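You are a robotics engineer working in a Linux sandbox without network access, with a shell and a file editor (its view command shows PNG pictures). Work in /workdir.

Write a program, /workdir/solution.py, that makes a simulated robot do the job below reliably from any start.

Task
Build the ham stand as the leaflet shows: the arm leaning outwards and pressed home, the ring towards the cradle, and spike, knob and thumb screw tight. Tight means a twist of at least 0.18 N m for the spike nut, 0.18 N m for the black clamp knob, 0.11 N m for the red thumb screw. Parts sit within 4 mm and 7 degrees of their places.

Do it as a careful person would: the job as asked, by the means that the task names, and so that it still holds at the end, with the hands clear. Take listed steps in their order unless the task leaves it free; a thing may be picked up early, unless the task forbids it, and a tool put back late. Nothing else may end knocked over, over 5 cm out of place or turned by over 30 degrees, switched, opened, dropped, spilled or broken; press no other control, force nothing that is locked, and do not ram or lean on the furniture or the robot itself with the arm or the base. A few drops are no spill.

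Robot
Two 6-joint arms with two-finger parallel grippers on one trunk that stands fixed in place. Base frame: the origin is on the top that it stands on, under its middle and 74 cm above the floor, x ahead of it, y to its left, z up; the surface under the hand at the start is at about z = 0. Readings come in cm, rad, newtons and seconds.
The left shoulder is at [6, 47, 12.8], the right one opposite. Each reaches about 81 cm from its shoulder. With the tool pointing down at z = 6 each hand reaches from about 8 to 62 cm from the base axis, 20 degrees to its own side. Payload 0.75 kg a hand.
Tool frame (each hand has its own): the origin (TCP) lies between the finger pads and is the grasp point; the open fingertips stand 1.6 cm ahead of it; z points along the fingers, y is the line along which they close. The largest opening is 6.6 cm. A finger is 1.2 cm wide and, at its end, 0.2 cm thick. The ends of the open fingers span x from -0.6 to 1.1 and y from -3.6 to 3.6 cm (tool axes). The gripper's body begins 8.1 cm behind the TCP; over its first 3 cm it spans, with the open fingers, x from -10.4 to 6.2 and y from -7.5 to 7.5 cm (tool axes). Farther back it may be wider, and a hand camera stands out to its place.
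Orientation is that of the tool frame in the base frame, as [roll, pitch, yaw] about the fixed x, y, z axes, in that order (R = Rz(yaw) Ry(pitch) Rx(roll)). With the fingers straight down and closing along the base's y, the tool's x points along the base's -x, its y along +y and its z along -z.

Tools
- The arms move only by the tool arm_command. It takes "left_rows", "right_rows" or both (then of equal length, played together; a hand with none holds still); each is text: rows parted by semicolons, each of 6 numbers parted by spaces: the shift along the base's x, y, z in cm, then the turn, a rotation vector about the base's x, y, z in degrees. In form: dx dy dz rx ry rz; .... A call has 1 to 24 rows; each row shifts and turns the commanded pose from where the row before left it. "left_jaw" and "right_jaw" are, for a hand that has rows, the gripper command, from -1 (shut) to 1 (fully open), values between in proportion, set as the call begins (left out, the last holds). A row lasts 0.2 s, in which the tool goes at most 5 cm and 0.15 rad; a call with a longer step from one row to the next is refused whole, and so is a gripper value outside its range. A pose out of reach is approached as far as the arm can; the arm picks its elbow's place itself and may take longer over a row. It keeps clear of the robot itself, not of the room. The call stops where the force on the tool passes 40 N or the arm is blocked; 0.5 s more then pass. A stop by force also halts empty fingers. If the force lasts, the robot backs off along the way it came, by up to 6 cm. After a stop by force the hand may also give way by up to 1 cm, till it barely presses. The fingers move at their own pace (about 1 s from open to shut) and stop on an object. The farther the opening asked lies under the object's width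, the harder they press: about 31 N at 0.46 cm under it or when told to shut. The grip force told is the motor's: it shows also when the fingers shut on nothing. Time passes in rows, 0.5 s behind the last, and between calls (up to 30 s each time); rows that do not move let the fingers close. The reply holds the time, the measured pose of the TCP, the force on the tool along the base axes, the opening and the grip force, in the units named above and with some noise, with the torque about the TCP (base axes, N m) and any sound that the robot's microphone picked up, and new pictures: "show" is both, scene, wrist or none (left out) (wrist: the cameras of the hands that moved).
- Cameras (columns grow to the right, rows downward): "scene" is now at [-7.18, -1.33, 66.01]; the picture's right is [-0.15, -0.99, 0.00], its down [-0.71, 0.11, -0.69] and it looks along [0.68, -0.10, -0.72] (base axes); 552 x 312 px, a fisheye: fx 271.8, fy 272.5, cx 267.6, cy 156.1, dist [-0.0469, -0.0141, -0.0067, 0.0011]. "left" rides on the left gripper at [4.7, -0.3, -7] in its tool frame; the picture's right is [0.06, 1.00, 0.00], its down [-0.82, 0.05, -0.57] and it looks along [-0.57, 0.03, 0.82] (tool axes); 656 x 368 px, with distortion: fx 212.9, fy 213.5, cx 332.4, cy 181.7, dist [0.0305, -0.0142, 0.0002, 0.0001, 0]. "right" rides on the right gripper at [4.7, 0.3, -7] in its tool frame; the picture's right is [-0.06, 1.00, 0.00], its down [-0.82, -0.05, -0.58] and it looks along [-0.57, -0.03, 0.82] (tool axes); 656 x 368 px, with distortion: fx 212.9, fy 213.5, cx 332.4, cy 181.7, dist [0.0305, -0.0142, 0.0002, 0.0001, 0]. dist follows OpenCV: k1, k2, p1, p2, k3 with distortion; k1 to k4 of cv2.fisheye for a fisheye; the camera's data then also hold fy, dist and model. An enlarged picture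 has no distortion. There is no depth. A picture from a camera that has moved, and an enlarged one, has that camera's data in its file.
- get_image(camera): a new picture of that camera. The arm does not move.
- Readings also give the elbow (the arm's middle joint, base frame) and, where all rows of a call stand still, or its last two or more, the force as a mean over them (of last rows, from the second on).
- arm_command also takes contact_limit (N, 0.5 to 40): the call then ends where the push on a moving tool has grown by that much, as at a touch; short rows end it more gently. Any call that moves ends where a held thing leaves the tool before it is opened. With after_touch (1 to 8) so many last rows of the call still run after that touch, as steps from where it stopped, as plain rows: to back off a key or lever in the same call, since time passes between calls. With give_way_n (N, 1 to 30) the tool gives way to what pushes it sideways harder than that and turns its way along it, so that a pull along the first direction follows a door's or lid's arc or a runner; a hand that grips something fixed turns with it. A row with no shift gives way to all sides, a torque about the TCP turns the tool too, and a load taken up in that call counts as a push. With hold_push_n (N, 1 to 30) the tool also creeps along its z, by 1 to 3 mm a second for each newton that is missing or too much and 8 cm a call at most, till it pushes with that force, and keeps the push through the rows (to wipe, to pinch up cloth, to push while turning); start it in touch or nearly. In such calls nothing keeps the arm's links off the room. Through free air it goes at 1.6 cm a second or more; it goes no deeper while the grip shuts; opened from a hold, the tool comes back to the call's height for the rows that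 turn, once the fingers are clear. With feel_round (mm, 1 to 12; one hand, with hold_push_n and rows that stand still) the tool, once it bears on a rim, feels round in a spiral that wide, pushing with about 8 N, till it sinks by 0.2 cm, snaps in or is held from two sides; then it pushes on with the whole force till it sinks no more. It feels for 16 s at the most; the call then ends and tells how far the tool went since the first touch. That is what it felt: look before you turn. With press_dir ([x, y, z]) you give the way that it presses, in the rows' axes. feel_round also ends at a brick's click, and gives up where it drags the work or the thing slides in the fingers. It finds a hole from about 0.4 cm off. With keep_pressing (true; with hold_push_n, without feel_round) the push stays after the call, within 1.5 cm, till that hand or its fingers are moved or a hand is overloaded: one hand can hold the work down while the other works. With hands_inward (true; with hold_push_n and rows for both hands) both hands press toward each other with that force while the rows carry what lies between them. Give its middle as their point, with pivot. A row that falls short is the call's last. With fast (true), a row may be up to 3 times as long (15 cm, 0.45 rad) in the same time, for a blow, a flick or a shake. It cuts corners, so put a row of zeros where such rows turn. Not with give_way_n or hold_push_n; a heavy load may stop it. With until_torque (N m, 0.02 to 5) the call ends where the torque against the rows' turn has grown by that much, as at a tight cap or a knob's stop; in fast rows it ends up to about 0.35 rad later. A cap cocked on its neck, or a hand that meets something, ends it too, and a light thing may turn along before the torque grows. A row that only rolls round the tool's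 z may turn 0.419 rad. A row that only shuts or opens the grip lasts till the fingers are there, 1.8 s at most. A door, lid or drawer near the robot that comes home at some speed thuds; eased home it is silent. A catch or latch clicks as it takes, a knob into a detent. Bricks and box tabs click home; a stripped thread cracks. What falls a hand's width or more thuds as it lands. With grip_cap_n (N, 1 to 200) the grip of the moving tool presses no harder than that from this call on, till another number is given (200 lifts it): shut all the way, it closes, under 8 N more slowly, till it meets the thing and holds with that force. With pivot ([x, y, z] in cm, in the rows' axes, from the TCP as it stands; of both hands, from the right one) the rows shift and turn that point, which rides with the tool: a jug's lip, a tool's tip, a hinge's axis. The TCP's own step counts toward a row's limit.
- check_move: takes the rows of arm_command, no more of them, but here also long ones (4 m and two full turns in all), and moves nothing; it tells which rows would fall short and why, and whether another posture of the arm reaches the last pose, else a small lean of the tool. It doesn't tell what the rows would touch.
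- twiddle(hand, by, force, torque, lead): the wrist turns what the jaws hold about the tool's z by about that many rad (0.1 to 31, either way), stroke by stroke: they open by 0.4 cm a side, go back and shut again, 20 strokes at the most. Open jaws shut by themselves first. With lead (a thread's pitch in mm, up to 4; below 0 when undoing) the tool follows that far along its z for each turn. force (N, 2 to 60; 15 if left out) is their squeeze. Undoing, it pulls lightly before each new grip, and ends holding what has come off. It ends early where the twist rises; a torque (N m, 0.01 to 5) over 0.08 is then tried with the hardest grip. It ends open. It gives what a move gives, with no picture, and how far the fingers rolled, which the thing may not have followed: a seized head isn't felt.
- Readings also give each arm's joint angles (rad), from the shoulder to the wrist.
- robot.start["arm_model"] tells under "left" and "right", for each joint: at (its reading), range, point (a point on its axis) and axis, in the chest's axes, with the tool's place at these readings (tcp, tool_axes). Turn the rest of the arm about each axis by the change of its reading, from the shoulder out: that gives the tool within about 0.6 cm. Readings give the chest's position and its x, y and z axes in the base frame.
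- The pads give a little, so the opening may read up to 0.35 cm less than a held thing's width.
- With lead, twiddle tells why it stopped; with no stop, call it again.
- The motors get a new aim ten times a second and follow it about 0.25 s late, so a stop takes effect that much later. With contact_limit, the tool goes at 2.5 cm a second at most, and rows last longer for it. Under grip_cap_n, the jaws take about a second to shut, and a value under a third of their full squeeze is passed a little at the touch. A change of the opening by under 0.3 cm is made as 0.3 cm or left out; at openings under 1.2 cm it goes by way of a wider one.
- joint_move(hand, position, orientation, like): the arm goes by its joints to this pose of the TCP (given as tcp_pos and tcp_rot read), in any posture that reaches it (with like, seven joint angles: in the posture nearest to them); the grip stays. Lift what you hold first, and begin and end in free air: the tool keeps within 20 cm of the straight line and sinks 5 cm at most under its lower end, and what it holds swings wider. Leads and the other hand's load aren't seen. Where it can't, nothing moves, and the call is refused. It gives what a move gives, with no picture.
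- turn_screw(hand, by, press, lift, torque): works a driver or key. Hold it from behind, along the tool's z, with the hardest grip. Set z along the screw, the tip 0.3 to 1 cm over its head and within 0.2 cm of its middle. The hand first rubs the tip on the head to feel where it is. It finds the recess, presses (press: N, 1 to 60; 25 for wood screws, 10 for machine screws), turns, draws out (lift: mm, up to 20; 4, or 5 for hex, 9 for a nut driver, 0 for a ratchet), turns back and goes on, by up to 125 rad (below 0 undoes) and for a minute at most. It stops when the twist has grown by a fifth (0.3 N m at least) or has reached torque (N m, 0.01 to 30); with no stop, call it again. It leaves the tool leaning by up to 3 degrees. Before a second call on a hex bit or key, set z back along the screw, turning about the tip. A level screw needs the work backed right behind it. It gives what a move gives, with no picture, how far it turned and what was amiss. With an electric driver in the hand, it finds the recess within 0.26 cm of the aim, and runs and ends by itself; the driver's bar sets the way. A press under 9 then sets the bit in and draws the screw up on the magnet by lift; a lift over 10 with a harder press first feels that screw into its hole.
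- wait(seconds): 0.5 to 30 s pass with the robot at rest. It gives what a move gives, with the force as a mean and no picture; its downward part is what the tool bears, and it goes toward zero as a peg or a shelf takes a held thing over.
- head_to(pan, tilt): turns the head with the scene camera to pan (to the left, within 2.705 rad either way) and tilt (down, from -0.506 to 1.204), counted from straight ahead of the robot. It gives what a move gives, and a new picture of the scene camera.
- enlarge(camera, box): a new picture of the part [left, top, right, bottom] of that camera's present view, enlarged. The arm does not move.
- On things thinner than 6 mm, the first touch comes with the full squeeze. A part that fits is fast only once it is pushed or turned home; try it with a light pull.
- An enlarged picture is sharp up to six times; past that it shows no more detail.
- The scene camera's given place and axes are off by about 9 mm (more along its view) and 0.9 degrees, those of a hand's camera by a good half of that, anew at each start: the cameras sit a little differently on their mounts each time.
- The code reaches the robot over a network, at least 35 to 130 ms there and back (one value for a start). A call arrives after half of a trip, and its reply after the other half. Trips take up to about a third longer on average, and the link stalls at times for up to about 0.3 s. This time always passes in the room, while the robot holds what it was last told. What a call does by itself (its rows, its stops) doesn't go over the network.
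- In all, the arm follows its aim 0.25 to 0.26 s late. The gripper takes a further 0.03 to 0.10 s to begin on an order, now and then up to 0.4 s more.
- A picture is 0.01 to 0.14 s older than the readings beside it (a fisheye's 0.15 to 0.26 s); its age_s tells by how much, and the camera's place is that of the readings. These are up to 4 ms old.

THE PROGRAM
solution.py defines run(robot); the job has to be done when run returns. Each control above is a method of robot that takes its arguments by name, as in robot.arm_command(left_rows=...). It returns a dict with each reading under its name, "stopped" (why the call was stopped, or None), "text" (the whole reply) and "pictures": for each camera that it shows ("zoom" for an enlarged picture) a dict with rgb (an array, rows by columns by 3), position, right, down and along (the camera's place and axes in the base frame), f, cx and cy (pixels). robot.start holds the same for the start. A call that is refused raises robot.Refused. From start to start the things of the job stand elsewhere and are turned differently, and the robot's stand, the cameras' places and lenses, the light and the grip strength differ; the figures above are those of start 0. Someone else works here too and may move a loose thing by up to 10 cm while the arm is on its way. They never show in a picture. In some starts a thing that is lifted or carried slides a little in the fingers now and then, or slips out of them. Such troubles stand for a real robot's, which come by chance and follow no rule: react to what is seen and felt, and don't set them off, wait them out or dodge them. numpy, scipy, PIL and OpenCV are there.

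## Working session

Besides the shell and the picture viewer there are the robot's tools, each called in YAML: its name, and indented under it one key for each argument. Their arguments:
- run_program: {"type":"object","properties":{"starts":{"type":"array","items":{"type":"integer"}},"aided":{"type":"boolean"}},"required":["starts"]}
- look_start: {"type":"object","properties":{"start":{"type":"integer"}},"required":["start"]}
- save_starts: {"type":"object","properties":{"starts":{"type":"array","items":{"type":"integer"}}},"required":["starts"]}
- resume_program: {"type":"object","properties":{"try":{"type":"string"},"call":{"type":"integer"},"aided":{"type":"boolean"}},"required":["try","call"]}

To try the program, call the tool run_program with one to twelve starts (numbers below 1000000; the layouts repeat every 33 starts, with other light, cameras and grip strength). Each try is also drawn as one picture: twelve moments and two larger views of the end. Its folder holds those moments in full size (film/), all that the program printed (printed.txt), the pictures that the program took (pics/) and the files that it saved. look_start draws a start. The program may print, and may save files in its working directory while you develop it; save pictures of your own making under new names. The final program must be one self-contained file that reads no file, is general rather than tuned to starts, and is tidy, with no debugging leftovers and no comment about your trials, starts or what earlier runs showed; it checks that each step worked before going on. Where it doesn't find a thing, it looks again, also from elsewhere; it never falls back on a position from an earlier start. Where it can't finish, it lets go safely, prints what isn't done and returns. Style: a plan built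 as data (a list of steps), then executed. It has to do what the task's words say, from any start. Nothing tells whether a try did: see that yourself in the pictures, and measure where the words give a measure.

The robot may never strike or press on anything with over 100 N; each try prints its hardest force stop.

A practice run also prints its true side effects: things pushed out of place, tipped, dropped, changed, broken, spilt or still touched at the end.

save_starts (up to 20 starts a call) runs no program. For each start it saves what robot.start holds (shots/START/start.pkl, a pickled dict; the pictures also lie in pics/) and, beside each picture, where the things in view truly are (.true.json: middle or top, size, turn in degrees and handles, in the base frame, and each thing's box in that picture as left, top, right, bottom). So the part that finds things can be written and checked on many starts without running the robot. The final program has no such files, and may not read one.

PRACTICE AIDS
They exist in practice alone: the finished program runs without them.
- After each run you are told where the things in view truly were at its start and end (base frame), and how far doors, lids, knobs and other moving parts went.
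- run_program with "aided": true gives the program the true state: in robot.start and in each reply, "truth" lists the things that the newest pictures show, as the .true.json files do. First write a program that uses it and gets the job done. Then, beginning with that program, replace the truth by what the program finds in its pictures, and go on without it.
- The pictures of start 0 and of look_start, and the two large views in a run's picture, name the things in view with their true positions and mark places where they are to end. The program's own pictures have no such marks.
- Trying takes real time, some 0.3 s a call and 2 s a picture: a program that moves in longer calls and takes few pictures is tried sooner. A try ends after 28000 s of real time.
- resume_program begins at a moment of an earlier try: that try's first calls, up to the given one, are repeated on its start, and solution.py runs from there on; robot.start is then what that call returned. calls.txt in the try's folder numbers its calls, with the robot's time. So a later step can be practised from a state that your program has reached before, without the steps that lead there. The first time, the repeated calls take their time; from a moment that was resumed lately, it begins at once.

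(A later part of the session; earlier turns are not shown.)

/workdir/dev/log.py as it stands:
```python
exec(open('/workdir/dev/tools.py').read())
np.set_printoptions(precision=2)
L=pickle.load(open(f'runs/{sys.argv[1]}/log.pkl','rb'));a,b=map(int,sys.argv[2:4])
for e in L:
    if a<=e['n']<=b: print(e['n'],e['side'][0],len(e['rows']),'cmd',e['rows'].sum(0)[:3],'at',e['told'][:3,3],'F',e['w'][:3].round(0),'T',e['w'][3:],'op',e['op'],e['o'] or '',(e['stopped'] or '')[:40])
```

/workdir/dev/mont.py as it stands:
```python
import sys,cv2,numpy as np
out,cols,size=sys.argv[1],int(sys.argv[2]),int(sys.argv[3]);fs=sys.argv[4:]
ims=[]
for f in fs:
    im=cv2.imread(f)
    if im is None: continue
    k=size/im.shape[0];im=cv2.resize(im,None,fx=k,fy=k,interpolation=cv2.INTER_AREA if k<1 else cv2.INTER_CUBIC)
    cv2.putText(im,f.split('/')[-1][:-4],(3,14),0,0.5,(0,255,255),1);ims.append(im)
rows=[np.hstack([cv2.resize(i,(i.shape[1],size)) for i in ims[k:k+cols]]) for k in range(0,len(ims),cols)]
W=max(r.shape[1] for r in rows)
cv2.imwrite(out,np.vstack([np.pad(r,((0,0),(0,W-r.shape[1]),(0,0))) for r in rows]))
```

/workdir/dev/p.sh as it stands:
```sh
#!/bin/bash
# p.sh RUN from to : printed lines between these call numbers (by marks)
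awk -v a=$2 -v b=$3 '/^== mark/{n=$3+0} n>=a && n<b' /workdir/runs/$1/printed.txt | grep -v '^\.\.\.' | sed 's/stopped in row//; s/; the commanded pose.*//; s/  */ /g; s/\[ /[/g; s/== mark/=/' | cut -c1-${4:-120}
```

run_program:
  starts: [134,137,140,141,142,143,145,149,150,151,154,155]

```text
start 134: the program ran to its end; ended at 1369 s after 821 calls; force stops 0; side effects: none; picture: runs/038_start134/film.png
truly, at the start (base frame, cm): slate stand base middle [34.6, 4.8, 3.3], turned 98.0 degrees; steel drip dish middle [49.5, 33.5, 1.0], turned 19.0 degrees; black spacer middle [36.5, 34.1, 1.0], turned 158.0 degrees; steel ham cradle middle [35.0, 50.5, 2.1], turned 44.0 degrees; hoof ring middle [30.5, -41.7, 4.3], turned -94.0 degrees; thick brass washer middle [13.3, -7.3, 0.5], turned 95.0 degrees; spike nut middle [7.0, 17.7, 1.3], turned -78.0 degrees; wooden stand arm middle [8.1, -22.7, 1.7], turned 20.0 degrees; black clamp knob middle [15.1, 0.9, 1.4], turned -120.0 degrees; red thumb screw middle [25.3, -25.7, 0.9], turned 13.0 degrees; small parts holder middle [39.5, -25.0, 1.2], turned 180.0 degrees; leaflet middle [58.6, 3.5, 13.3], turned -94.0 degrees
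truly, at the end (base frame, cm): slate stand base middle [34.6, 4.8, 3.3], turned 98.0 degrees; steel drip dish middle [36.1, -6.0, 3.3], turned 14.0 degrees; black spacer middle [36.1, -6.2, 3.7], turned 92.0 degrees; steel ham cradle middle [36.1, -6.1, 6.8], turned -82.0 degrees; hoof ring middle [32.7, 18.1, 21.1], turned 96.0 degrees; thick brass washer middle [32.5, 20.7, 18.1], turned 46.0 degrees; spike nut middle [36.1, -6.1, 7.5], turned -153.0 degrees; wooden stand arm middle [32.6, 19.3, 10.9], turned 98.0 degrees; black clamp knob middle [32.4, 20.6, 19.9], turned -100.0 degrees; red thumb screw middle [33.0, 15.2, 25.6], turned 157.0 degrees; small parts holder middle [39.5, -25.0, 1.2], turned 180.0 degrees
                                                                                                                                                                                                                                                                                                                                                                                                                                                                                                                                                                                                                                                                                                                                                                                                                                                                                                                                                                                                                                                                                                                                                                                                                                                                                                                                                                                                                                                                                                                                                                                                                                                                                                                                 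                                                                                                                                                                                                                                                                                                                                                                                                                                                                                                                                                                                                                                                                                                                                                                                                       
calls 821 real 2477 s | 377:ring is not where it should be

start 137: the program ran to its end; ended at 1134 s after 665 calls; force stops 0; side effects: none; picture: runs/038_start137/film.png
truly, at the start (base frame, cm): slate stand base middle [34.6, -11.1, 3.3], turned -85.0 degrees; steel drip dish middle [34.9, 25.9, 1.0], turned 165.0 degrees; black spacer middle [50.9, 19.9, 1.0], turned -59.0 degrees; steel ham cradle middle [15.5, -1.3, 2.1], turned 143.0 degrees; hoof ring middle [28.6, -57.8, 4.3], turned -41.0 degrees; thick brass washer middle [44.2, -54.4, 0.5], turned 1.0 degrees; spike nut middle [34.1, 39.1, 1.3], turned 115.0 degrees; wooden stand arm middle [16.2, -20.8, 1.7], turned 127.0 degrees; black clamp knob middle [21.5, -42.4, 1.4], turned -89.0 degrees; red thumb screw middle [38.6, -50.9, 0.9], turned -167.0 degrees; small parts holder middle [39.5, -40.0, 1.2], turned 180.0 degrees; leaflet middle [59.6, -13.3, 13.3], turned -95.0 degrees
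truly, at the end (base frame, cm): slate stand base middle [34.6, -11.1, 3.3], turned -85.0 degrees; steel drip dish middle [33.6, -0.3, 3.3], turned 139.0 degrees; black spacer middle [33.6, -0.1, 3.7], turned -75.0 degrees; steel ham cradle middle [33.5, -0.2, 6.8], turned 94.0 degrees; hoof ring middle [35.9, -24.5, 21.1], turned -85.0 degrees; thick brass washer middle [36.0, -27.1, 18.1], turned 51.0 degrees; spike nut middle [33.6, -0.2, 7.5], turned 80.0 degrees; wooden stand arm middle [36.0, -25.7, 10.9], turned -85.0 degrees; black clamp knob middle [36.1, -27.0, 19.9], turned 24.0 degrees; red thumb screw middle [35.6, -21.6, 25.6], turned -153.0 degrees; small parts holder middle [39.5, -40.0, 1.2], turned 180.0 degrees
                                                                                                                                                                                                                                                                                                                                                                                                                                                                                                                                                                                                                                                                                                                                                                                                                                                                                                                                                                                                                                                                                                                                                                                                                                                                                                                                                                                                                                                                                                                                                                                                                                                                                                                         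                                                                                                                                                                                                                                                                                                                                                                                                                                                                                                                                                                                                                                                                                                                                                                                                                                                    
calls 665 real 2075 s

start 140: the program ran to its end; ended at 1275 s after 754 calls; force stops 0; side effects: none; picture: runs/038_start140/film.png
truly, at the start (base frame, cm): slate stand base middle [26.0, 0.0, 3.3], turned -90.0 degrees; steel drip dish middle [32.9, 30.2, 1.0], turned -88.0 degrees; black spacer middle [31.7, 44.1, 1.0], turned 86.0 degrees; steel ham cradle middle [0.5, 19.5, 2.1], turned 37.0 degrees; hoof ring middle [22.2, -48.4, 4.3], turned -127.0 degrees; thick brass washer middle [12.1, -24.3, 0.5], turned 120.0 degrees; spike nut middle [46.6, 27.5, 1.3], turned -82.0 degrees; wooden stand arm middle [39.1, -10.6, 1.7], turned 164.0 degrees; black clamp knob middle [47.1, -32.0, 1.4], turned -60.0 degrees; red thumb screw middle [44.8, -23.8, 0.9], turned -158.0 degrees; small parts holder middle [34.5, -30.0, 1.2], turned -180.0 degrees; leaflet middle [56.1, 2.2, 13.3], turned -90.0 degrees
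truly, at the end (base frame, cm): slate stand base middle [26.0, 0.0, 3.3], turned -90.0 degrees; steel drip dish middle [26.1, 11.1, 3.3], turned -131.0 degrees; black spacer middle [26.1, 11.0, 3.7], turned 20.0 degrees; steel ham cradle middle [26.1, 11.0, 6.8], turned 90.0 degrees; hoof ring middle [26.0, -13.5, 21.1], turned -91.0 degrees; thick brass washer middle [25.9, -16.0, 18.1], turned 81.0 degrees; spike nut middle [26.1, 11.0, 7.5], turned 142.0 degrees; wooden stand arm middle [26.0, -14.6, 10.9], turned -90.0 degrees; black clamp knob middle [26.0, -16.0, 19.9], turned 47.0 degrees; red thumb screw middle [26.1, -10.5, 25.6], turned 142.0 degrees; small parts holder middle [34.5, -30.0, 1.2], turned -180.0 degrees
                                                                                                                                                                                                                                                                                                                                                                                                                                                                                                                                                                                                                                                                                                                                                                                                                                                                                                                                                                                                                                                                                                                                                                                                                                                                                                                                                                                                                                                                                                                                                                                                                                                                                                                          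                                                                                                                                                                                                                                                                                                                                                                                                                                                                                                                                                                                                                                                                                                                                                                                                                                                   
calls 754 real 2397 s

start 141: the program ran to its end; ended at 1443 s after 855 calls; force stops 0; side effects: none; picture: runs/038_start141/film.png
truly, at the start (base frame, cm): slate stand base middle [34.1, 6.9, 3.3], turned -91.0 degrees; steel drip dish middle [16.0, 8.9, 1.0], turned -90.0 degrees; black spacer middle [10.7, 19.5, 1.0], turned -162.0 degrees; steel ham cradle middle [18.6, 33.9, 2.1], turned 96.0 degrees; hoof ring middle [15.7, -16.9, 4.3], turned 54.0 degrees; thick brass washer middle [56.7, -14.7, 0.5], turned 32.0 degrees; spike nut middle [31.7, 55.5, 1.3], turned 58.0 degrees; wooden stand arm middle [38.8, -38.1, 1.7], turned 123.0 degrees; black clamp knob middle [26.0, -35.9, 1.4], turned -24.0 degrees; red thumb screw middle [10.7, -28.9, 0.9], turned 136.0 degrees; small parts holder middle [39.5, -25.0, 1.2], turned 180.0 degrees; leaflet middle [56.3, 16.3, 13.3], turned -85.0 degrees
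truly, at the end (base frame, cm): slate stand base middle [33.8, 26.3, 3.3], turned -91.0 degrees; steel drip dish middle [33.9, 37.3, 3.3], turned -16.0 degrees; black spacer middle [34.0, 37.2, 3.7], turned -75.0 degrees; steel ham cradle middle [33.9, 37.3, 6.8], turned 89.0 degrees; hoof ring middle [33.6, 12.8, 21.1], turned -92.0 degrees; thick brass washer middle [33.5, 10.2, 18.1], turned -70.0 degrees; spike nut middle [33.9, 37.3, 7.5], turned -146.0 degrees; wooden stand arm middle [33.6, 11.7, 10.9], turned -91.0 degrees; black clamp knob middle [33.6, 10.3, 19.9], turned 42.0 degrees; red thumb screw middle [33.7, 15.8, 25.6], turned 168.0 degrees; small parts holder middle [39.6, -24.9, 1.2], turned 180.0 degrees
                                                                                                                                                                                                                                                                                                                                                                                                                                                                                                                                                                                                                                                                                                                                                                                                                                                                                                                                                                                                                                                                                                                                                                                                                                                                                                                                                                                                                                                                                                                                                                                                                                                                                                                             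                                                                                                                                                                                                                                                                                                                                                                                                                                                                                                                                                                                                                                                                                                                                                                                                                                                
calls 855 real 2546 s

start 142: the program ran to its end; ended at 1754 s after 1037 calls; force stops 0; side effects: none; picture: runs/038_start142/film.png
truly, at the start (base frame, cm): slate stand base middle [25.6, 5.3, 3.3], turned 143.0 degrees; steel drip dish middle [43.6, 41.5, 1.0], turned -8.0 degrees; black spacer middle [29.6, 47.2, 1.0], turned -96.0 degrees; steel ham cradle middle [22.2, 33.1, 2.1], turned 178.0 degrees; hoof ring middle [21.5, -20.8, 4.3], turned -50.0 degrees; thick brass washer middle [47.8, -41.0, 0.5], turned 114.0 degrees; spike nut middle [31.3, 34.5, 1.3], turned -24.0 degrees; wooden stand arm middle [20.2, -37.8, 1.7], turned 5.0 degrees; black clamp knob middle [42.0, -34.3, 1.4], turned 152.0 degrees; red thumb screw middle [31.3, -15.4, 0.9], turned -179.0 degrees; small parts holder middle [44.5, -25.0, 1.2], turned 180.0 degrees; leaflet middle [60.9, 4.1, 13.3], turned -84.0 degrees
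truly, at the end (base frame, cm): slate stand base middle [25.6, 5.3, 3.3], turned 143.0 degrees; steel drip dish middle [34.5, -1.3, 3.3], turned -73.0 degrees; black spacer middle [34.5, -1.3, 3.7], turned -162.0 degrees; steel ham cradle middle [34.4, -1.3, 6.8], turned 143.0 degrees; hoof ring middle [14.8, 13.3, 21.1], turned 142.0 degrees; spike nut middle [34.4, -1.3, 7.5], turned 24.0 degrees; wooden stand arm middle [13.9, 14.0, 10.9], turned 143.0 degrees; black clamp knob middle [12.8, 14.8, 19.9], turned 100.0 degrees; red thumb screw middle [17.1, 11.5, 25.6], turned -165.0 degrees; small parts holder middle [44.1, -29.7, 1.2], turned 174.0 degrees
                                                                                                                                                                                                                                                                                                                                                                                                                                                                                                                                                                                                                                                                                                                                                                                                                                                                                                                                                                                                                                                                                                                                                                                                                                                                                                                                                                                                                                                                                                                                                                                                                                                                                                                                                                                                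                                                                                                                                                                                                                                                                                                                                                                                                  
calls 1037 real 2948 s | 165:nut has slipped out of fingers | 208:nut does not go onto base | 218:nut does not go onto base | 341:arm has slipped out of fingers | 374:arm is not where it should be | 415:fingers did not get hold of arm | 425:fingers did not get hold of arm | 437:fingers did not get hold of arm | 444:arm is not where it should be | 566:ring has slipped out of fingers

start 143: the program ran to its end; ended at 1387 s after 778 calls; force stops 0; side effects: none; picture: runs/038_start143/film.png
truly, at the start (base frame, cm): slate stand base middle [36.0, -15.0, 3.3], turned -90.0 degrees; steel drip dish middle [44.0, 14.0, 1.0], turned -90.0 degrees; black spacer middle [16.0, -1.6, 1.0], turned -162.0 degrees; steel ham cradle middle [12.5, 15.8, 2.1], turned -100.0 degrees; hoof ring middle [18.3, -24.8, 4.3], turned 43.0 degrees; thick brass washer middle [16.9, -55.8, 0.5], turned -152.0 degrees; spike nut middle [34.8, 14.2, 1.3], turned 48.0 degrees; wooden stand arm middle [29.7, -44.3, 1.7], turned -130.0 degrees; black clamp knob middle [45.4, -58.3, 1.4], turned 150.0 degrees; red thumb screw middle [33.0, -56.0, 0.9], turned -98.0 degrees; small parts holder middle [44.5, -45.0, 1.2], turned 180.0 degrees; leaflet middle [64.4, -7.2, 13.3], turned -99.0 degrees
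truly, at the end (base frame, cm): slate stand base middle [36.0, -15.0, 3.3], turned -90.0 degrees; steel drip dish middle [36.0, -4.1, 3.3], turned -59.0 degrees; black spacer middle [36.0, -4.0, 3.7], turned -176.0 degrees; steel ham cradle middle [36.0, -4.0, 6.8], turned -90.0 degrees; hoof ring middle [36.0, -28.5, 21.1], turned -91.0 degrees; thick brass washer middle [35.9, -31.0, 18.1], turned -74.0 degrees; spike nut middle [36.0, -4.0, 7.5], turned 94.0 degrees; wooden stand arm middle [36.0, -29.6, 10.9], turned -90.0 degrees; black clamp knob middle [36.0, -31.0, 19.9], turned 110.0 degrees; red thumb screw middle [36.0, -25.5, 25.6], turned 126.0 degrees; small parts holder middle [44.5, -45.0, 1.2], turned 180.0 degrees
                                                                                                                                                                                                                                                                                                                                                                                                                                                                                                                                                                                                                                                                                                                                                                                                                                                                                                                                                                                                                                                                                                                                                                                                                                                                                                                                                                                                                                                                                                                                                                                                                                                                                                                      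                                                                                                                                                                                                                                                                                                                                                                                                                                                                                                                                                                                                                                                                                                                                                                                                                    
calls 778 real 2476 s | 117:washer is nowhere to be seen

start 145: the program ran to its end; ended at 1246 s after 702 calls; force stops 0; side effects: none; picture: runs/038_start145/film.png
truly, at the start (base frame, cm): slate stand base middle [31.0, -5.0, 3.3], turned -90.0 degrees; steel drip dish middle [41.4, 22.1, 1.0], turned 8.0 degrees; black spacer middle [32.2, 36.9, 1.0], turned 97.0 degrees; steel ham cradle middle [10.7, -5.8, 2.1], turned -15.0 degrees; hoof ring middle [12.1, -29.7, 4.3], turned 165.0 degrees; thick brass washer middle [43.6, -28.0, 0.5], turned -56.0 degrees; spike nut middle [20.8, 21.7, 1.3], turned -44.0 degrees; wooden stand arm middle [45.3, -11.7, 1.7], turned -23.0 degrees; black clamp knob middle [22.3, -30.7, 1.4], turned 21.0 degrees; red thumb screw middle [19.9, -50.3, 0.9], turned 102.0 degrees; small parts holder middle [39.5, -35.0, 1.2], turned 180.0 degrees; leaflet middle [60.5, -7.3, 13.3], turned -93.0 degrees
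truly, at the end (base frame, cm): slate stand base middle [31.0, -5.0, 3.3], turned -90.0 degrees; steel drip dish middle [30.9, 6.1, 3.3], turned -4.0 degrees; black spacer middle [31.0, 6.1, 3.7], turned 19.0 degrees; steel ham cradle middle [31.0, 6.0, 6.8], turned 90.0 degrees; hoof ring middle [31.0, -18.4, 21.1], turned -91.0 degrees; thick brass washer middle [30.9, -21.0, 18.1], turned -86.0 degrees; spike nut middle [31.0, 6.0, 7.5], turned 171.0 degrees; wooden stand arm middle [31.0, -19.6, 10.9], turned -90.0 degrees; black clamp knob middle [31.0, -21.0, 19.9], turned 168.0 degrees; red thumb screw middle [31.0, -15.5, 25.6], turned 164.0 degrees; small parts holder middle [39.5, -35.0, 1.2], turned 180.0 degrees
                                                                                                                                                                                                                                                                                                                                                                                                                                                                                                                                                                                                                                                                                                                                                                                                                                                                                                                                                                                                                                                                                                                                                                                                                                                                                                                                                                                                                                                                                                                                                                                                                                                                                                                              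                                                                                                                                                                                                                                                                                                                                                                                                                                                                                                                                                                                                                                                                                                                                                                                                               
calls 702 real 2379 s | 79:dish does not go onto base

start 149: the program ran to its end; ended at 1498 s after 839 calls; force stops 1, the hardest at 40 N; side effects: none; picture: runs/038_start149/film.png
truly, at the start (base frame, cm): slate stand base middle [31.3, -2.4, 3.3], turned 0.0 degrees; steel drip dish middle [59.5, 29.6, 1.0], turned 24.0 degrees; black spacer middle [39.0, 36.4, 1.0], turned -91.0 degrees; steel ham cradle middle [27.9, 38.3, 2.1], turned -44.0 degrees; hoof ring middle [20.8, -21.3, 4.3], turned 125.0 degrees; thick brass washer middle [46.9, -36.9, 0.5], turned -10.0 degrees; spike nut middle [47.9, 37.3, 1.3], turned -160.0 degrees; wooden stand arm middle [35.6, -36.6, 1.7], turned 175.0 degrees; black clamp knob middle [22.7, -39.1, 1.4], turned -144.0 degrees; red thumb screw middle [43.8, -32.2, 0.9], turned -146.0 degrees; small parts holder middle [44.5, -25.0, 1.2], turned 180.0 degrees; leaflet middle [63.7, -1.8, 13.3], turned -95.0 degrees
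truly, at the end (base frame, cm): slate stand base middle [27.8, 11.1, 3.3], turned 37.0 degrees; steel drip dish middle [19.1, 4.4, 3.3], turned -30.0 degrees; black spacer middle [19.0, 4.4, 3.7], turned -162.0 degrees; steel ham cradle middle [19.0, 4.5, 6.8], turned -143.0 degrees; hoof ring middle [38.5, 19.2, 21.1], turned 35.0 degrees; thick brass washer middle [40.6, 20.7, 18.1], turned 96.0 degrees; spike nut middle [19.0, 4.5, 7.5], turned 110.0 degrees; wooden stand arm middle [39.5, 19.9, 10.9], turned 37.0 degrees; black clamp knob middle [40.6, 20.7, 19.9], turned -43.0 degrees; red thumb screw middle [36.1, 17.6, 25.6], turned 103.0 degrees; small parts holder middle [44.5, -25.0, 1.2], turned 180.0 degrees
                                                                                                                                                                                                                                                                                                                                                                                                                                                                                                                                                                                                                                                                                                                                                                                                                                                                                                                                                                                                                                                                                                                                                                                                                                                                                                                                                                                                                                                                                                                                                                                                                                                                                                                                  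                                                                                                                                                                                                                                                                                                                                                                                                                                                                                                                                                                                                                                                                                                                                      
calls 839 real 2548 s | 312:left hand was stopped: stopped in row 2 (left hand): for | 316:arm lies otherwise than planned

start 150: the program ran to its end; ended at 1332 s after 770 calls; force stops 0; side effects: none; picture: runs/038_start150/film.png
truly, at the start (base frame, cm): slate stand base middle [36.0, 0.0, 3.3], turned -90.0 degrees; steel drip dish middle [56.6, 32.0, 1.0], turned 111.0 degrees; black spacer middle [7.1, 10.5, 1.0], turned 27.0 degrees; steel ham cradle middle [32.6, 45.8, 2.1], turned -125.0 degrees; hoof ring middle [27.4, -41.3, 4.3], turned -72.0 degrees; thick brass washer middle [59.9, -36.6, 0.5], turned -120.0 degrees; wooden stand arm middle [49.0, -14.9, 1.7], turned 19.0 degrees; black clamp knob middle [25.7, -27.4, 1.4], turned 174.0 degrees; red thumb screw middle [41.5, -38.7, 0.9], turned 156.0 degrees; small parts holder middle [44.5, -30.0, 1.2], turned 180.0 degrees; leaflet middle [66.8, 2.0, 13.3], turned -92.0 degrees
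truly, at the end (base frame, cm): slate stand base middle [31.1, -1.5, 3.3], turned -104.0 degrees; steel drip dish middle [33.8, 9.2, 3.3], turned 73.0 degrees; black spacer middle [33.8, 9.2, 3.7], turned -64.0 degrees; steel ham cradle middle [33.8, 9.2, 6.8], turned -105.0 degrees; hoof ring middle [27.7, -14.5, 21.1], turned -105.0 degrees; thick brass washer middle [27.1, -17.0, 18.1], turned -110.0 degrees; spike nut middle [33.8, 9.2, 7.5], turned 177.0 degrees; wooden stand arm middle [27.5, -15.6, 10.9], turned -104.0 degrees; black clamp knob middle [27.1, -17.0, 19.9], turned 9.0 degrees; red thumb screw middle [28.5, -11.7, 25.6], turned 171.0 degrees; small parts holder middle [44.5, -30.0, 1.2], turned 180.0 degrees
                                                                                                                                                                                                                                                                                                                                                                                                                                                                                                                                                                                                                                                                                                                                                                                                                                                                                                                                                                                                                                                                                                                                                                                                                                                                                                                                                                                                                                                                                                                                                                                                                                                                                                                         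                                                                                                                                                                                                                                                                                                                                                                                                                                                                                                                                                                                                                                                                                                                                                                                                                                                    
calls 770 real 2447 s

start 151: the program ran to its end; ended at 1512 s after 870 calls; force stops 0; side effects: none; picture: runs/038_start151/film.png
truly, at the start (base frame, cm): slate stand base middle [35.5, 3.2, 3.3], turned 79.0 degrees; steel drip dish middle [53.9, 38.9, 1.0], turned 129.0 degrees; black spacer middle [20.4, 43.6, 1.0], turned -8.0 degrees; steel ham cradle middle [12.3, 17.5, 2.1], turned -169.0 degrees; hoof ring middle [8.4, -23.4, 4.3], turned -167.0 degrees; thick brass washer middle [28.1, -46.2, 0.5], turned -2.0 degrees; spike nut middle [23.0, 27.2, 1.3], turned 59.0 degrees; wooden stand arm middle [39.6, -37.0, 1.7], turned -88.0 degrees; black clamp knob middle [21.6, -21.4, 1.4], turned -46.0 degrees; red thumb screw middle [15.6, -6.7, 0.9], turned 13.0 degrees; small parts holder middle [39.5, -25.0, 1.2], turned 180.0 degrees; leaflet middle [60.2, 7.4, 13.3], turned -83.0 degrees
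truly, at the end (base frame, cm): slate stand base middle [34.3, 7.6, 3.3], turned 83.0 degrees; steel drip dish middle [33.0, -3.3, 3.3], turned 91.0 degrees; black spacer middle [33.0, -3.4, 3.7], turned 77.0 degrees; steel ham cradle middle [33.1, -3.4, 6.8], turned -97.0 degrees; hoof ring middle [35.8, 20.9, 21.1], turned 82.0 degrees; thick brass washer middle [36.2, 23.5, 18.1], turned -32.0 degrees; spike nut middle [33.0, -3.4, 7.5], turned -99.0 degrees; wooden stand arm middle [36.0, 22.1, 10.9], turned 83.0 degrees; black clamp knob middle [36.2, 23.4, 19.9], turned 163.0 degrees; red thumb screw middle [35.4, 18.0, 25.6], turned 165.0 degrees; small parts holder middle [39.5, -25.0, 1.2], turned 180.0 degrees
                                                                                                                                                                                                                                                                                                                                                                                                                                                                                                                                                                                                                                                                                                                                                                                                                                                                                                                                                                                                                                                                                                                                                                                                                                                                                                                                                                                                                                                                                                                                                                                                                                                                                                                                  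                                                                                                                                                                                                                                                                                                                                                                                                                                                                                                                                                                                                                                                                                                                                                                                                      
calls 870 real 2601 s | 211:nut has slipped out of fingers

start 154: the program ran to its end; ended at 1420 s after 857 calls; force stops 0; side effects: none; picture: runs/038_start154/film.png
truly, at the start (base frame, cm): slate stand base middle [29.7, 4.5, 3.3], turned -33.0 degrees; steel drip dish middle [53.9, 37.8, 1.0], turned -87.0 degrees; black spacer middle [29.7, 47.9, 1.0], turned -129.0 degrees; steel ham cradle middle [20.2, 32.7, 2.1], turned 9.0 degrees; hoof ring middle [17.2, -21.7, 4.3], turned -101.0 degrees; thick brass washer middle [22.1, -40.3, 0.5], turned 84.0 degrees; spike nut middle [41.0, 48.8, 1.3], turned 42.0 degrees; wooden stand arm middle [43.5, -43.3, 1.7], turned -34.0 degrees; black clamp knob middle [29.0, -37.9, 1.4], turned 179.0 degrees; red thumb screw middle [32.4, -21.3, 0.9], turned 148.0 degrees; leaflet middle [61.7, 2.2, 13.3], turned -92.0 degrees; small parts holder middle [44.5, -25.0, 1.2], turned 180.0 degrees
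truly, at the end (base frame, cm): slate stand base middle [25.7, 19.1, 3.3], turned -6.0 degrees; steel drip dish middle [14.7, 20.4, 3.3], turned -75.0 degrees; black spacer middle [14.8, 20.2, 3.7], turned -156.0 degrees; steel ham cradle middle [14.7, 20.3, 6.8], turned -7.0 degrees; hoof ring middle [39.1, 17.6, 21.1], turned -8.0 degrees; thick brass washer middle [41.6, 17.3, 18.1], turned 132.0 degrees; spike nut middle [14.8, 20.3, 7.5], turned 137.0 degrees; wooden stand arm middle [40.2, 17.5, 10.9], turned -6.0 degrees; black clamp knob middle [41.6, 17.3, 19.9], turned -18.0 degrees; red thumb screw middle [36.2, 18.0, 25.6], turned 159.0 degrees; small parts holder middle [44.5, -25.0, 1.2], turned 180.0 degrees
                                                                                                                                                                                                                                                                                                                                                                                                                                                                                                                                                                                                                                                                                                                                                                                                                                                                                                                                                                                                                                                                                                                                                                                                                                                                                                                                                                                                                                                                                                                                                                                                                                                                                                                               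                                                                                                                                                                                                                                                                                                                                                                                                                                                                                                                                                                                                                                                                                                                                                                                                          
calls 857 real 2567 s | 94:dish is not where it should be

start 155: the program ran to its end; ended at 1227 s after 709 calls; force stops 0; side effects: none; picture: runs/038_start155/film.png
truly, at the start (base frame, cm): slate stand base middle [27.2, -4.4, 3.3], turned -165.0 degrees; steel drip dish middle [46.9, 25.0, 1.0], turned -81.0 degrees; black spacer middle [39.0, 35.8, 1.0], turned 132.0 degrees; steel ham cradle middle [24.5, 18.8, 2.1], turned -115.0 degrees; hoof ring middle [22.6, -37.3, 4.3], turned 29.0 degrees; thick brass washer middle [36.0, -52.1, 0.5], turned 20.0 degrees; spike nut middle [36.0, 27.4, 1.3], turned -97.0 degrees; wooden stand arm middle [42.2, -56.4, 1.7], turned 73.0 degrees; black clamp knob middle [32.6, -34.7, 1.4], turned -84.0 degrees; red thumb screw middle [30.5, -25.8, 0.9], turned 118.0 degrees; leaflet middle [60.4, -6.1, 13.3], turned -95.0 degrees; small parts holder middle [44.5, -35.0, 1.2], turned 180.0 degrees
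truly, at the end (base frame, cm): slate stand base middle [27.2, -4.4, 3.3], turned -165.0 degrees; steel drip dish middle [37.8, -1.5, 3.3], turned -155.0 degrees; black spacer middle [37.9, -1.6, 3.7], turned 88.0 degrees; steel ham cradle middle [37.8, -1.6, 6.8], turned -166.0 degrees; hoof ring middle [14.2, -7.9, 21.1], turned -167.0 degrees; spike nut middle [37.8, -1.6, 7.5], turned 119.0 degrees; wooden stand arm middle [13.1, -8.1, 10.9], turned -165.0 degrees; black clamp knob middle [11.7, -8.5, 19.9], turned 33.0 degrees; red thumb screw middle [17.1, -7.2, 25.6], turned -114.0 degrees; small parts holder middle [44.6, -34.9, 1.2], turned 180.0 degrees
                                                                                                                                                                                                                                                                                                                                                                                                                                                                                                                                                                                                                                                                                                                                                                                                                                                                                                                                                                                                                                                                                                                                                                                                                                                                                                                                                                                                                                                                                                                                                                                                                                                                                                                                                                                            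                                                                                                                                                                                                                                                                                                                                                                                                                                                                                                                                                                                                                                                                                                                                                                                 
calls 709 real 2134 s
```

```bash
cd /workdir; for d in runs/037_* runs/038_*; do echo -n "$(basename $d): "; grep -E "twists" $d/printed.txt | sed 's/.*\[//; s/\]//' | awk '{printf "%s/%s  ", $(NF-1), $NF}'; grep -E "SOUND" $d/printed.txt | awk '{printf "%s ", $0}' | tr -s ' ' | cut -c1-150; echo; done
```

```text
037_start135: 0.32/0.34  0.31/0.35  0.27/0.24   SOUND 425 heard: snap 

038_start134: 0.27/0.39  0.35/0.34  0.24/0.26   SOUND 369 heard: snap 

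038_start137: 0.33/0.32  0.33/0.36  0.24/0.23   SOUND 298 heard: snap 

038_start140: 0.35/0.36  0.31/0.34  0.25/0.25   SOUND 346 heard: snap 

038_start141: 0.38/0.32  0.32/0.36  0.22/0.25   SOUND 360 heard: snap 

038_start142: 0.34/0.37  0.35/0.36  0.21/0.28   SOUND 513 heard: snap 

038_start143: 0.27/0.4  0.31/0.41  0.25/0.23   SOUND 375 heard: snap 

038_start145: 0.3/0.35  0.34/0.35  0.21/0.28   SOUND 326 heard: snap 

038_start149: 0.32/0.34  0.33/0.33  0.24/0.24   SOUND 363 heard: snap 

038_start150: 0.3/0.37  0.32/0.34  0.23/0.28   SOUND 351 heard: snap 

038_start151: 0.33/0.35  0.32/0.34  0.27/0.28   SOUND 211 heard: thud SOUND 423 heard: snap 

038_start154: 0.3/0.35  0.32/0.37  0.25/0.24   SOUND 356 heard: snap 

038_start155: 0.29/0.47  0.34/0.38  0.27/0.22   SOUND 319 heard: snap 
```

```bash
cd /workdir && dev/p.sh 038_start142 310 500 170 | head -120
```

```text
= 323: begin fit arm
arm plan r(21,-42 t50) r(h 45,-25 t43) r(h 44,-25 t 0) r(h 49,-25 t 0) r(h 47,-25 t40) r(b 14, 14 t40) 2s
 #55 right arm sup 0.72 surp 1.6 d [0.21 -0.09 -0.05] [0.3 0.4 -0.3]
 #56 right arm sup 0.69 surp 1.2 d [0.03 0.03 0.01] [0.1 0.3 -0.1]
 #57 right arm sup 0.68 surp 0.7 d [-0.35 -0.11 0.06] [0.3 0.1 2. ]
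= 340: pick arm
arm plan r(h 45,-25 t43) r(h 44,-25 t 0) r(h 49,-25 t 0) r(h 47,-25 t40) r(b 14, 14 t40) 1s
 STOPPED 5 (right hand): the held thing left the tool
fit: the arm has slipped out of the fingers
= 341: begin find_all
arm 1.55; #58 chart right arm[22. -39.2 1.7] MISSING [] []
= 344: begin fit arm
arm plan r(22,-40 t45) r(h 46,-25 t46) r(h 45,-25 t10) r(h 49,-25 t10) r(h 47,-25 t40) r(b 14, 13 t40) 2s
 #59 right arm sup 0.75 surp 1.1 d [0.1 -0.07 -0.02] [-0.1 -0. -0.3]
 #60 right arm sup 0.70 surp 1.0 d [-0. 0.02 -0.07] [-0. -0. -0.1]
 #61 right arm sup 0.75 surp 0.6 d [-0.04 0. 0.02] [-0.2 0.3 -0.1]
= 354: pick arm
arm plan r(h 46,-25 t46) r(h 45,-25 t 5) r(h 49,-25 t 5) r(h 47,-25 t40) r(b 14, 13 t40) 2s
 #62 right arm sup 0.78 surp 3.7 d [0.03 0.69 -0.28] [3.6 -0. 1.6]
 #62 right arm WARY sup 0.83 surp 1.3 d [0.14 1. -0.22] [6. -0.3 -0.7]
 #62 right holder sup 0.96 surp 1.1 d [0.17 -0.03 -0. ] [-0.1 -0.3 0. ]
arm plan r(h 45,-25 t40) r(h 45,-25 t20) r(h 48,-25 t20) r(h 47,-25 t50) r(b 14, 13 t50) 2s
 #63 right arm sup 0.82 surp 1.1 d [0.03 0.01 0.05] [0.2 0. -0.3]
 #63 right holder sup 0.96 surp 0.4 d [0.01 -0.04 0.02] [-0.1 -0.1 0. ]
 #64 scene holder sup 0.88 surp 2.2 d [0.19 -0.13 -0.27] [0.1 0.2 -0. ]
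 #64 scene arm sup 0.73 surp 6.5 d [0.12 -0.58 -0.16] [-2.6 1. 1. ]
 arm through gate 2.25 [-0.16 -0.25 2.3 ] axis [0.5 0.7] yaw -0.2 F [1.1, -0.1, 12.4] op 2.98
 arm felt [-0.04 -0.34 1.97] axis [0.4 1.1] yaw -2.2 F [5.1, 0.8, 11.9] op 2.98
 STOPPED 3 (right hand): it sank and bears again, or is held from two sides
 arm felt [-0.25 -1.23 1.19] axis [0.7 0.7] yaw -3.5 F [0.9, 0.7, -0.4] op 2.98
 arm down [-0.08 -1.28 0.84] axis [0.9 0.7] yaw 0.3 F [-3.3, 2.7, 8.4] op 3.0
 STOPPED 3 (right hand): it sank and bears again, or is held from two sides
 arm felt [-0.08 -0.68 -0.69] axis [0.2 0.3] yaw 1.4 F [-2.7, -0.7, 1.0] op 2.98
 arm down [0.16 -0.23 -0.56] axis [-0.2 -0.2] yaw 0.6 F [12.5, 4.5, -4.3] op 2.98
 #65 right arm sup 0.30 surp 1.6 d [-0.1 0.02 -0.13] [-1.8 -0.9 0.8]
fit: the arm is not where it should be
 #66 right holder sup 0.43 surp 5.2 d [0.45 2.47 0.09] [4.5 -0.6 -6.2]
 #66 right holder WARY sup 0.83 surp 4.1 d [-0.33 -4.69 -0.04] [0.2 -0.1 -6.1]
 #67 right arm sup 0.11 surp 0.7 d [0. 0. 0.03] [-0.1 1.2 -0.5]
 #67 right arm WARY sup 0.18 surp 1.8 d [-0.1 0.01 0. ] [-3. -5.1 -1.5]
 #68 right holder sup 0.90 surp 1.3 d [-0.07 -0.17 -0.04] [-0.1 0.1 -0. ]
 #69 right arm sup 0.25 surp 1.1 d [-0.02 0.02 0.17] [-0.1 -1. -0.6]
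 #69 right arm WARY sup 0.43 surp 3.5 d [-0.08 -0. 2.59] [0.8 -5. -0.3]
 #70 right holder sup 0.86 surp 2.7 d [0.12 0.15 -0.05] [1.8 -0.4 -0. ]
 #70 right holder WARY sup 0.90 surp 2.3 d [0.11 0.16 -0.01] [2.2 -1.8 -0.2]
 #71 right arm sup 0.09 surp 0.7 d [0.05 0.03 -0.02] [-0.6 -0.4 -0.5]
 #71 right arm WARY sup 0.21 surp 3.2 d [0.22 -0.12 1.99] [-5.5 0.4 -0.1]
 #72 right holder sup 0.82 surp 2.7 d [0. -0.17 0.03] [-1.3 0.1 -0.1]
 #73 right arm sup 0.17 surp 2.1 d [-0.07 -0.03 -0.07] [4. -0.2 0.3]
 #73 right arm WARY sup 0.20 surp 1.7 d [-0.07 -0.05 -0.6 ] [5.1 -1.6 0.1]
 #74 right holder sup 0.87 surp 1.9 d [0.01 -0.07 0. ] [-0.8 -0. -0.2]
= 397: begin find_all
 #75 right holder sup 0.85 surp 0.4 d [-0.01 0.01 0.05] [-0. -0. 0.]
 #75 right washer sup 0.84 surp 1.5 d [0.13 -0.24 -0.2 ] [0.2 0.1 -0.1]
 #75 right knob sup 0.45 surp 2.5 d [-0.01 -0.13 0.05] [0.7 0.1 0.1]
 #75 right knob WARY sup 0.66 surp 1.1 d [-0.14 -0.45 -0.29] [-0.1 -0.7 2.1]
arm 1.19; #76 chart right arm[48.4 -18. 1.7] MISSING [] []
= 400: begin fit arm
arm plan r(48,-18 t15) r(32,-40 t15) r(32,-41 t50) r(h 47,-30 t41) r(h 47,-30 t40) r(b 14, 14 t40) 2s
 #77 right arm sup 0.08 surp 0.7 d [0.03 0.05 0.04] [0. -0.1 0. ]
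 #77 right arm WARY sup 0.55 surp 1.7 d [0.01 0. 0.86] [1.4 -2.8 8.1]
 #78 right arm sup 0.49 surp 2.1 d [0.01 0.09 -0.15] [0. -0.3 0.1]
 #78 right arm WARY sup 0.51 surp 0.6 d [-0.11 0.21 -0.33] [-0.4 -1.1 -0.3]
fit: the fingers did not get hold of the arm
= 415: begin fit arm
arm plan r(49,-18 t22) r(32,-40 t20) r(33,-41 t50) r(h 47,-30 t41) r(h 47,-30 t40) r(b 14, 13 t40) 2s
 #79 right arm sup 0.51 surp 1.6 d [-0.56 0.2 0.17] [-0.3 -0.6 -0.9]
 #80 right arm sup 0.45 surp 2.2 d [0.02 0.03 -0.19] [0.8 -0.5 -0.1]
 #80 right arm WARY sup 0.49 surp 0.6 d [-0.02 0.01 -0.44] [-1.8 -0.6 -0.2]
fit: the fingers did not get hold of the arm
= 425: begin fit arm
arm plan r(48,-18 t 8) r(32,-40 t 5) r(33,-41 t50) r(h 47,-30 t41) r(h 47,-30 t40) r(b 14, 13 t40) 2s
 #81 right arm sup 0.49 surp 1.3 d [0.25 -0.04 -0.38] [0.4 -2.2 -0.7]
 #82 right arm sup 0.47 surp 2.4 d [-0.09 0.01 -0.21] [-1.5 1.2 -0.4]
 #82 right arm WARY sup 0.50 surp 1.1 d [-0.31 0.21 -0.66] [-0.3 -2.8 -0.1]
fit: the fingers did not get hold of the arm
= 437: begin fit arm
arm plan r(49,-18 t24) r(32,-41 t20) r(32,-41 t50) r(h 47,-30 t41) r(h 47,-30 t50) r(b 14, 13 t50) 2s
 #83 right arm sup 0.44 surp 2.0 d [-0.23 -0.37 -0.29] [-9.8 4.2 1.4]
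 #83 right arm WARY sup 0.47 surp 1.4 d [-0.57 -0.28 -0.69] [-11.8 1.7 1.9]
 #84 right arm sup 0.23 surp 1.9 d [-0.02 0.02 -0.08] [0.7 0.1 0.1]
 #84 right arm WARY sup 0.45 surp 1.4 d [0.04 -0.27 -0.4 ] [6.5 -7.4 7.9]
fit: the arm is not where it should be
= 445: begin find_all
 #85 right leaflet sup 0.94 surp 0.7 d [-0.11 0.02 0. ] [0.1 0.2 0. ]
 #85 right base sup 0.63 surp 0.8 d [-0.11 0.04 -0.01] [0.1 -0. 0.3]
 #85 right holder sup 0.82 surp 2.5 d [0.16 -0.12 0. ] [-0.3 0.4 -0.1]
 #85 right holder WARY sup 0.92 surp 1.7 d [0.1 -0.15 -0.04] [-0.8 1.5 -0.6]
arm 1.59; #86 chart right arm[48.7 -17.8 1.9] MISSING [] []
= 449: begin fit arm
arm plan r(48,-17 t22) r( 8,-15 t21) l( 8,-15 t51) l(b 13, 14 t50) 1s
 #87 right arm sup 0.88 surp 1.7 d [-0.03 0.04 0.09] [-0.3 -0.4 -0. ]
 #87 right arm WARY sup 0.92 surp 0.6 d [-0.14 0.11 0.34] [-1.4 -2.6 -0. ]
 #88 right arm sup 0.82 surp 2.1 d [-0.03 0.01 -0.01] [-0.4 -0.5 -0. ]
 #88 right arm WARY sup 0.93 surp 0.4 d [-0.22 0.13 0.13] [-1.3 -2.3 0. ]
 #89 right arm sup 0.93 surp 0.8 d [-0. -0.09 0.08] [0.2 0.3 -0.6]
= 461: pick arm
arm plan r( 8,-15 t22) l( 9,-15 t41) l(b 13, 14 t60) 1s
 #90 right arm sup 0.88 surp 0.5 d [0. -0.02 -0.09] [0.5 -0.1 -0. ]
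 #91 right arm sup 0.90 surp 2.4 d [-0.04 -0.12 0.1 ] [-0.8 0.6 0.1]
= 471: let_go arm
arm plan l( 8,-15 t41) l(b 13, 14 t60) 0s
 #92 left arm sup 0.60 surp 2.4 d [-0.09 -0.12 0.06] [-0.8 0.5 -0. ]
 #92 left arm WARY sup 0.62 surp 1.8 d [-0.08 -0.1 0.22] [-1.4 0.9 0. ]
 #93 left arm sup 0.57 surp 2.1 d [0.01 0.05 0.08] [-0.4 0.1 0.1]
 #93 left arm WARY sup 0.62 surp 2.3 d [0.01 0.05 0.14] [-0.7 0.2 0.1]
 #94 left arm sup 0.60 surp 1.0 d [-0.01 -0.04 0.19] [-0.7 0.3 -0.3]
= 489: pick arm
arm plan l(b 13, 14 t61) 0s
 #95 left arm sup 0.56 surp 0.8 d [0. -0.04 0.03] [-0.1 -0.1 0.2]
 #95 left base sup 0.76 surp 0.9 d [0.14 -0.09 0.13] [-0.1 -0.1 0. ]
 #95 left cradle sup 0.63 surp 1.0 d [-0.11 -0.08 -0.03] [0.2 -0.1 -0.4]
 #96 scene base sup 0.85 surp 1.7 d [0.12 -0.04 -0.22] [-0.1 0.3 -0. ]
 #96 scene arm sup 0.67 surp 2.5 d [0.02 -0.17 0.12] [0.1 0.3 0.2]
 arm through gate 2.25 [-0. 0.03 1.68] axis [-0. -0.2] yaw 0.3 F [-0.6, -0.4, 3.5] op 3.36
 arm down [-0.2 0.1 0.25] axis [0.8 0.1] yaw -0.2 F [-1.9, 3.1, 10.8] op 3.36
 #97 left arm sup 0.67 surp 1.0 d [-0.06 0.09 0.07] [0.5 0.5 0.3]
```

```bash
cd /workdir && r=runs/038_start142; python dev/mont.py tmp/m.png 3 330 $r/v062.jpg $r/v063.jpg $r/v064.jpg $r/v065.jpg $r/v066.jpg $r/v067.jpg $r/v075.jpg $r/v076.jpg $r/v077.jpg; python dev/log.py 038_start142 355 375 | cut -c1-220
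```

```text
355 r 14 cmd [11.99  2.89 10.98] at [ 35.21 -37.44  14.6 ] F [-9. -1. -2.] T [-0.04  0.22  0.22] op 2.98  
356 r 16 cmd [15.37  8.41  3.97] at [ 51.08 -29.11  18.76] F [ 2. -1.  3.] T [-0.07  0.19  0.24] op 2.98  
357 r 3 cmd [-0.03  0.01 -4.94] at [ 51.06 -29.2   13.86] F [2. 0. 4.] T [-0.03  0.21  0.24] op 2.98  
359 r 6 cmd [-0.32  0.6   5.16] at [ 50.71 -28.43  18.99] F [ 2. -0.  3.] T [0.16 0.25 0.13] op 2.98  
360 r 3 cmd [ 0.08 -0.2  -5.12] at [ 50.8  -28.64  13.84] F [2. 0. 3.] T [-0.06  0.2   0.25] op 2.98  
362 r 4 cmd [-4.7   3.11  0.85] at [ 46.24 -25.65  13.57] F [14.  2. -2.] T [-0.06  0.16  0.26] op 2.98  
364 r 1 cmd [ 0.04 -0.05 -1.15] at [ 46.13 -25.66  13.47] F [2. 1. 3.] T [-0.11 -0.03  0.11] op 2.98  
365 r 1 cmd [ 0.08  0.01 -0.19] at [ 46.26 -25.67  13.15] F [-7. -3.  0.] T [-0.04  0.22  0.24] op 2.98 {'hop': array([ 0.5, -0.2, -1.3])} 
366 r 3 cmd [-0.41 -0.11 -1.42] at [ 46.33 -25.5   12.97] F [ 1. -0. 12.] T [-0.22  0.26  0.21] op 2.98  
367 r 3 cmd [0. 0. 0.] at [ 46.22 -25.44  12.63] F [ 5.  1. 12.] T [-0.19  0.14  0.18] op 2.98 {'hold_push_n': 6, 'feel_round': 3, 'press_dir': [0, 0, -1]} 
368 r 3 cmd [0. 0. 0.] at [ 46.38 -24.48  11.82] F [ 1.  1. -0.] T [-0.05 -0.07 -0.05] op 2.98 {'hold_push_n': 6, 'feel_round': 3, 'press_dir': [0, 0, -1]} stopped in row 3 (right hand): it sank a
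369 r 3 cmd [ 0.06 -1.22 -1.66] at [ 46.21 -24.5   11.49] F [-3.  3.  8.] T [-0.1  -0.11 -0.3 ] op 3.0  
370 r 3 cmd [0. 0. 0.] at [ 46.34 -25.05   9.98] F [-3. -1.  1.] T [-0.36 -0.11 -0.15] op 2.98 {'hold_push_n': 6, 'feel_round': 3, 'press_dir': [0, 0, -1]} stopped in row 3 (right hand): it sank a
371 r 1 cmd [-0.2  -0.79  0.7 ] at [ 46.14 -25.41  10.12] F [12.  4. -4.] T [0.15 0.01 0.03] op 2.98  
372 r 1 cmd [0. 0. 0.] at [ 46.18 -25.65  10.13] F [12.  1. -3.] T [0.08 0.12 0.15] op 4.48  
373 r 3 cmd [-0.35 -2.37  3.53] at [ 45.57 -28.02  13.4 ] F [ 1.  0. -6.] T [ 0.04 -0.24 -0.22] op 4.48  
375 r 2 cmd [-0.5  -1.87  2.27] at [ 45.18 -29.86  15.57] F [ 1.  1. -7.] T [ 0.07 -0.23 -0.22] op 4.48  
```

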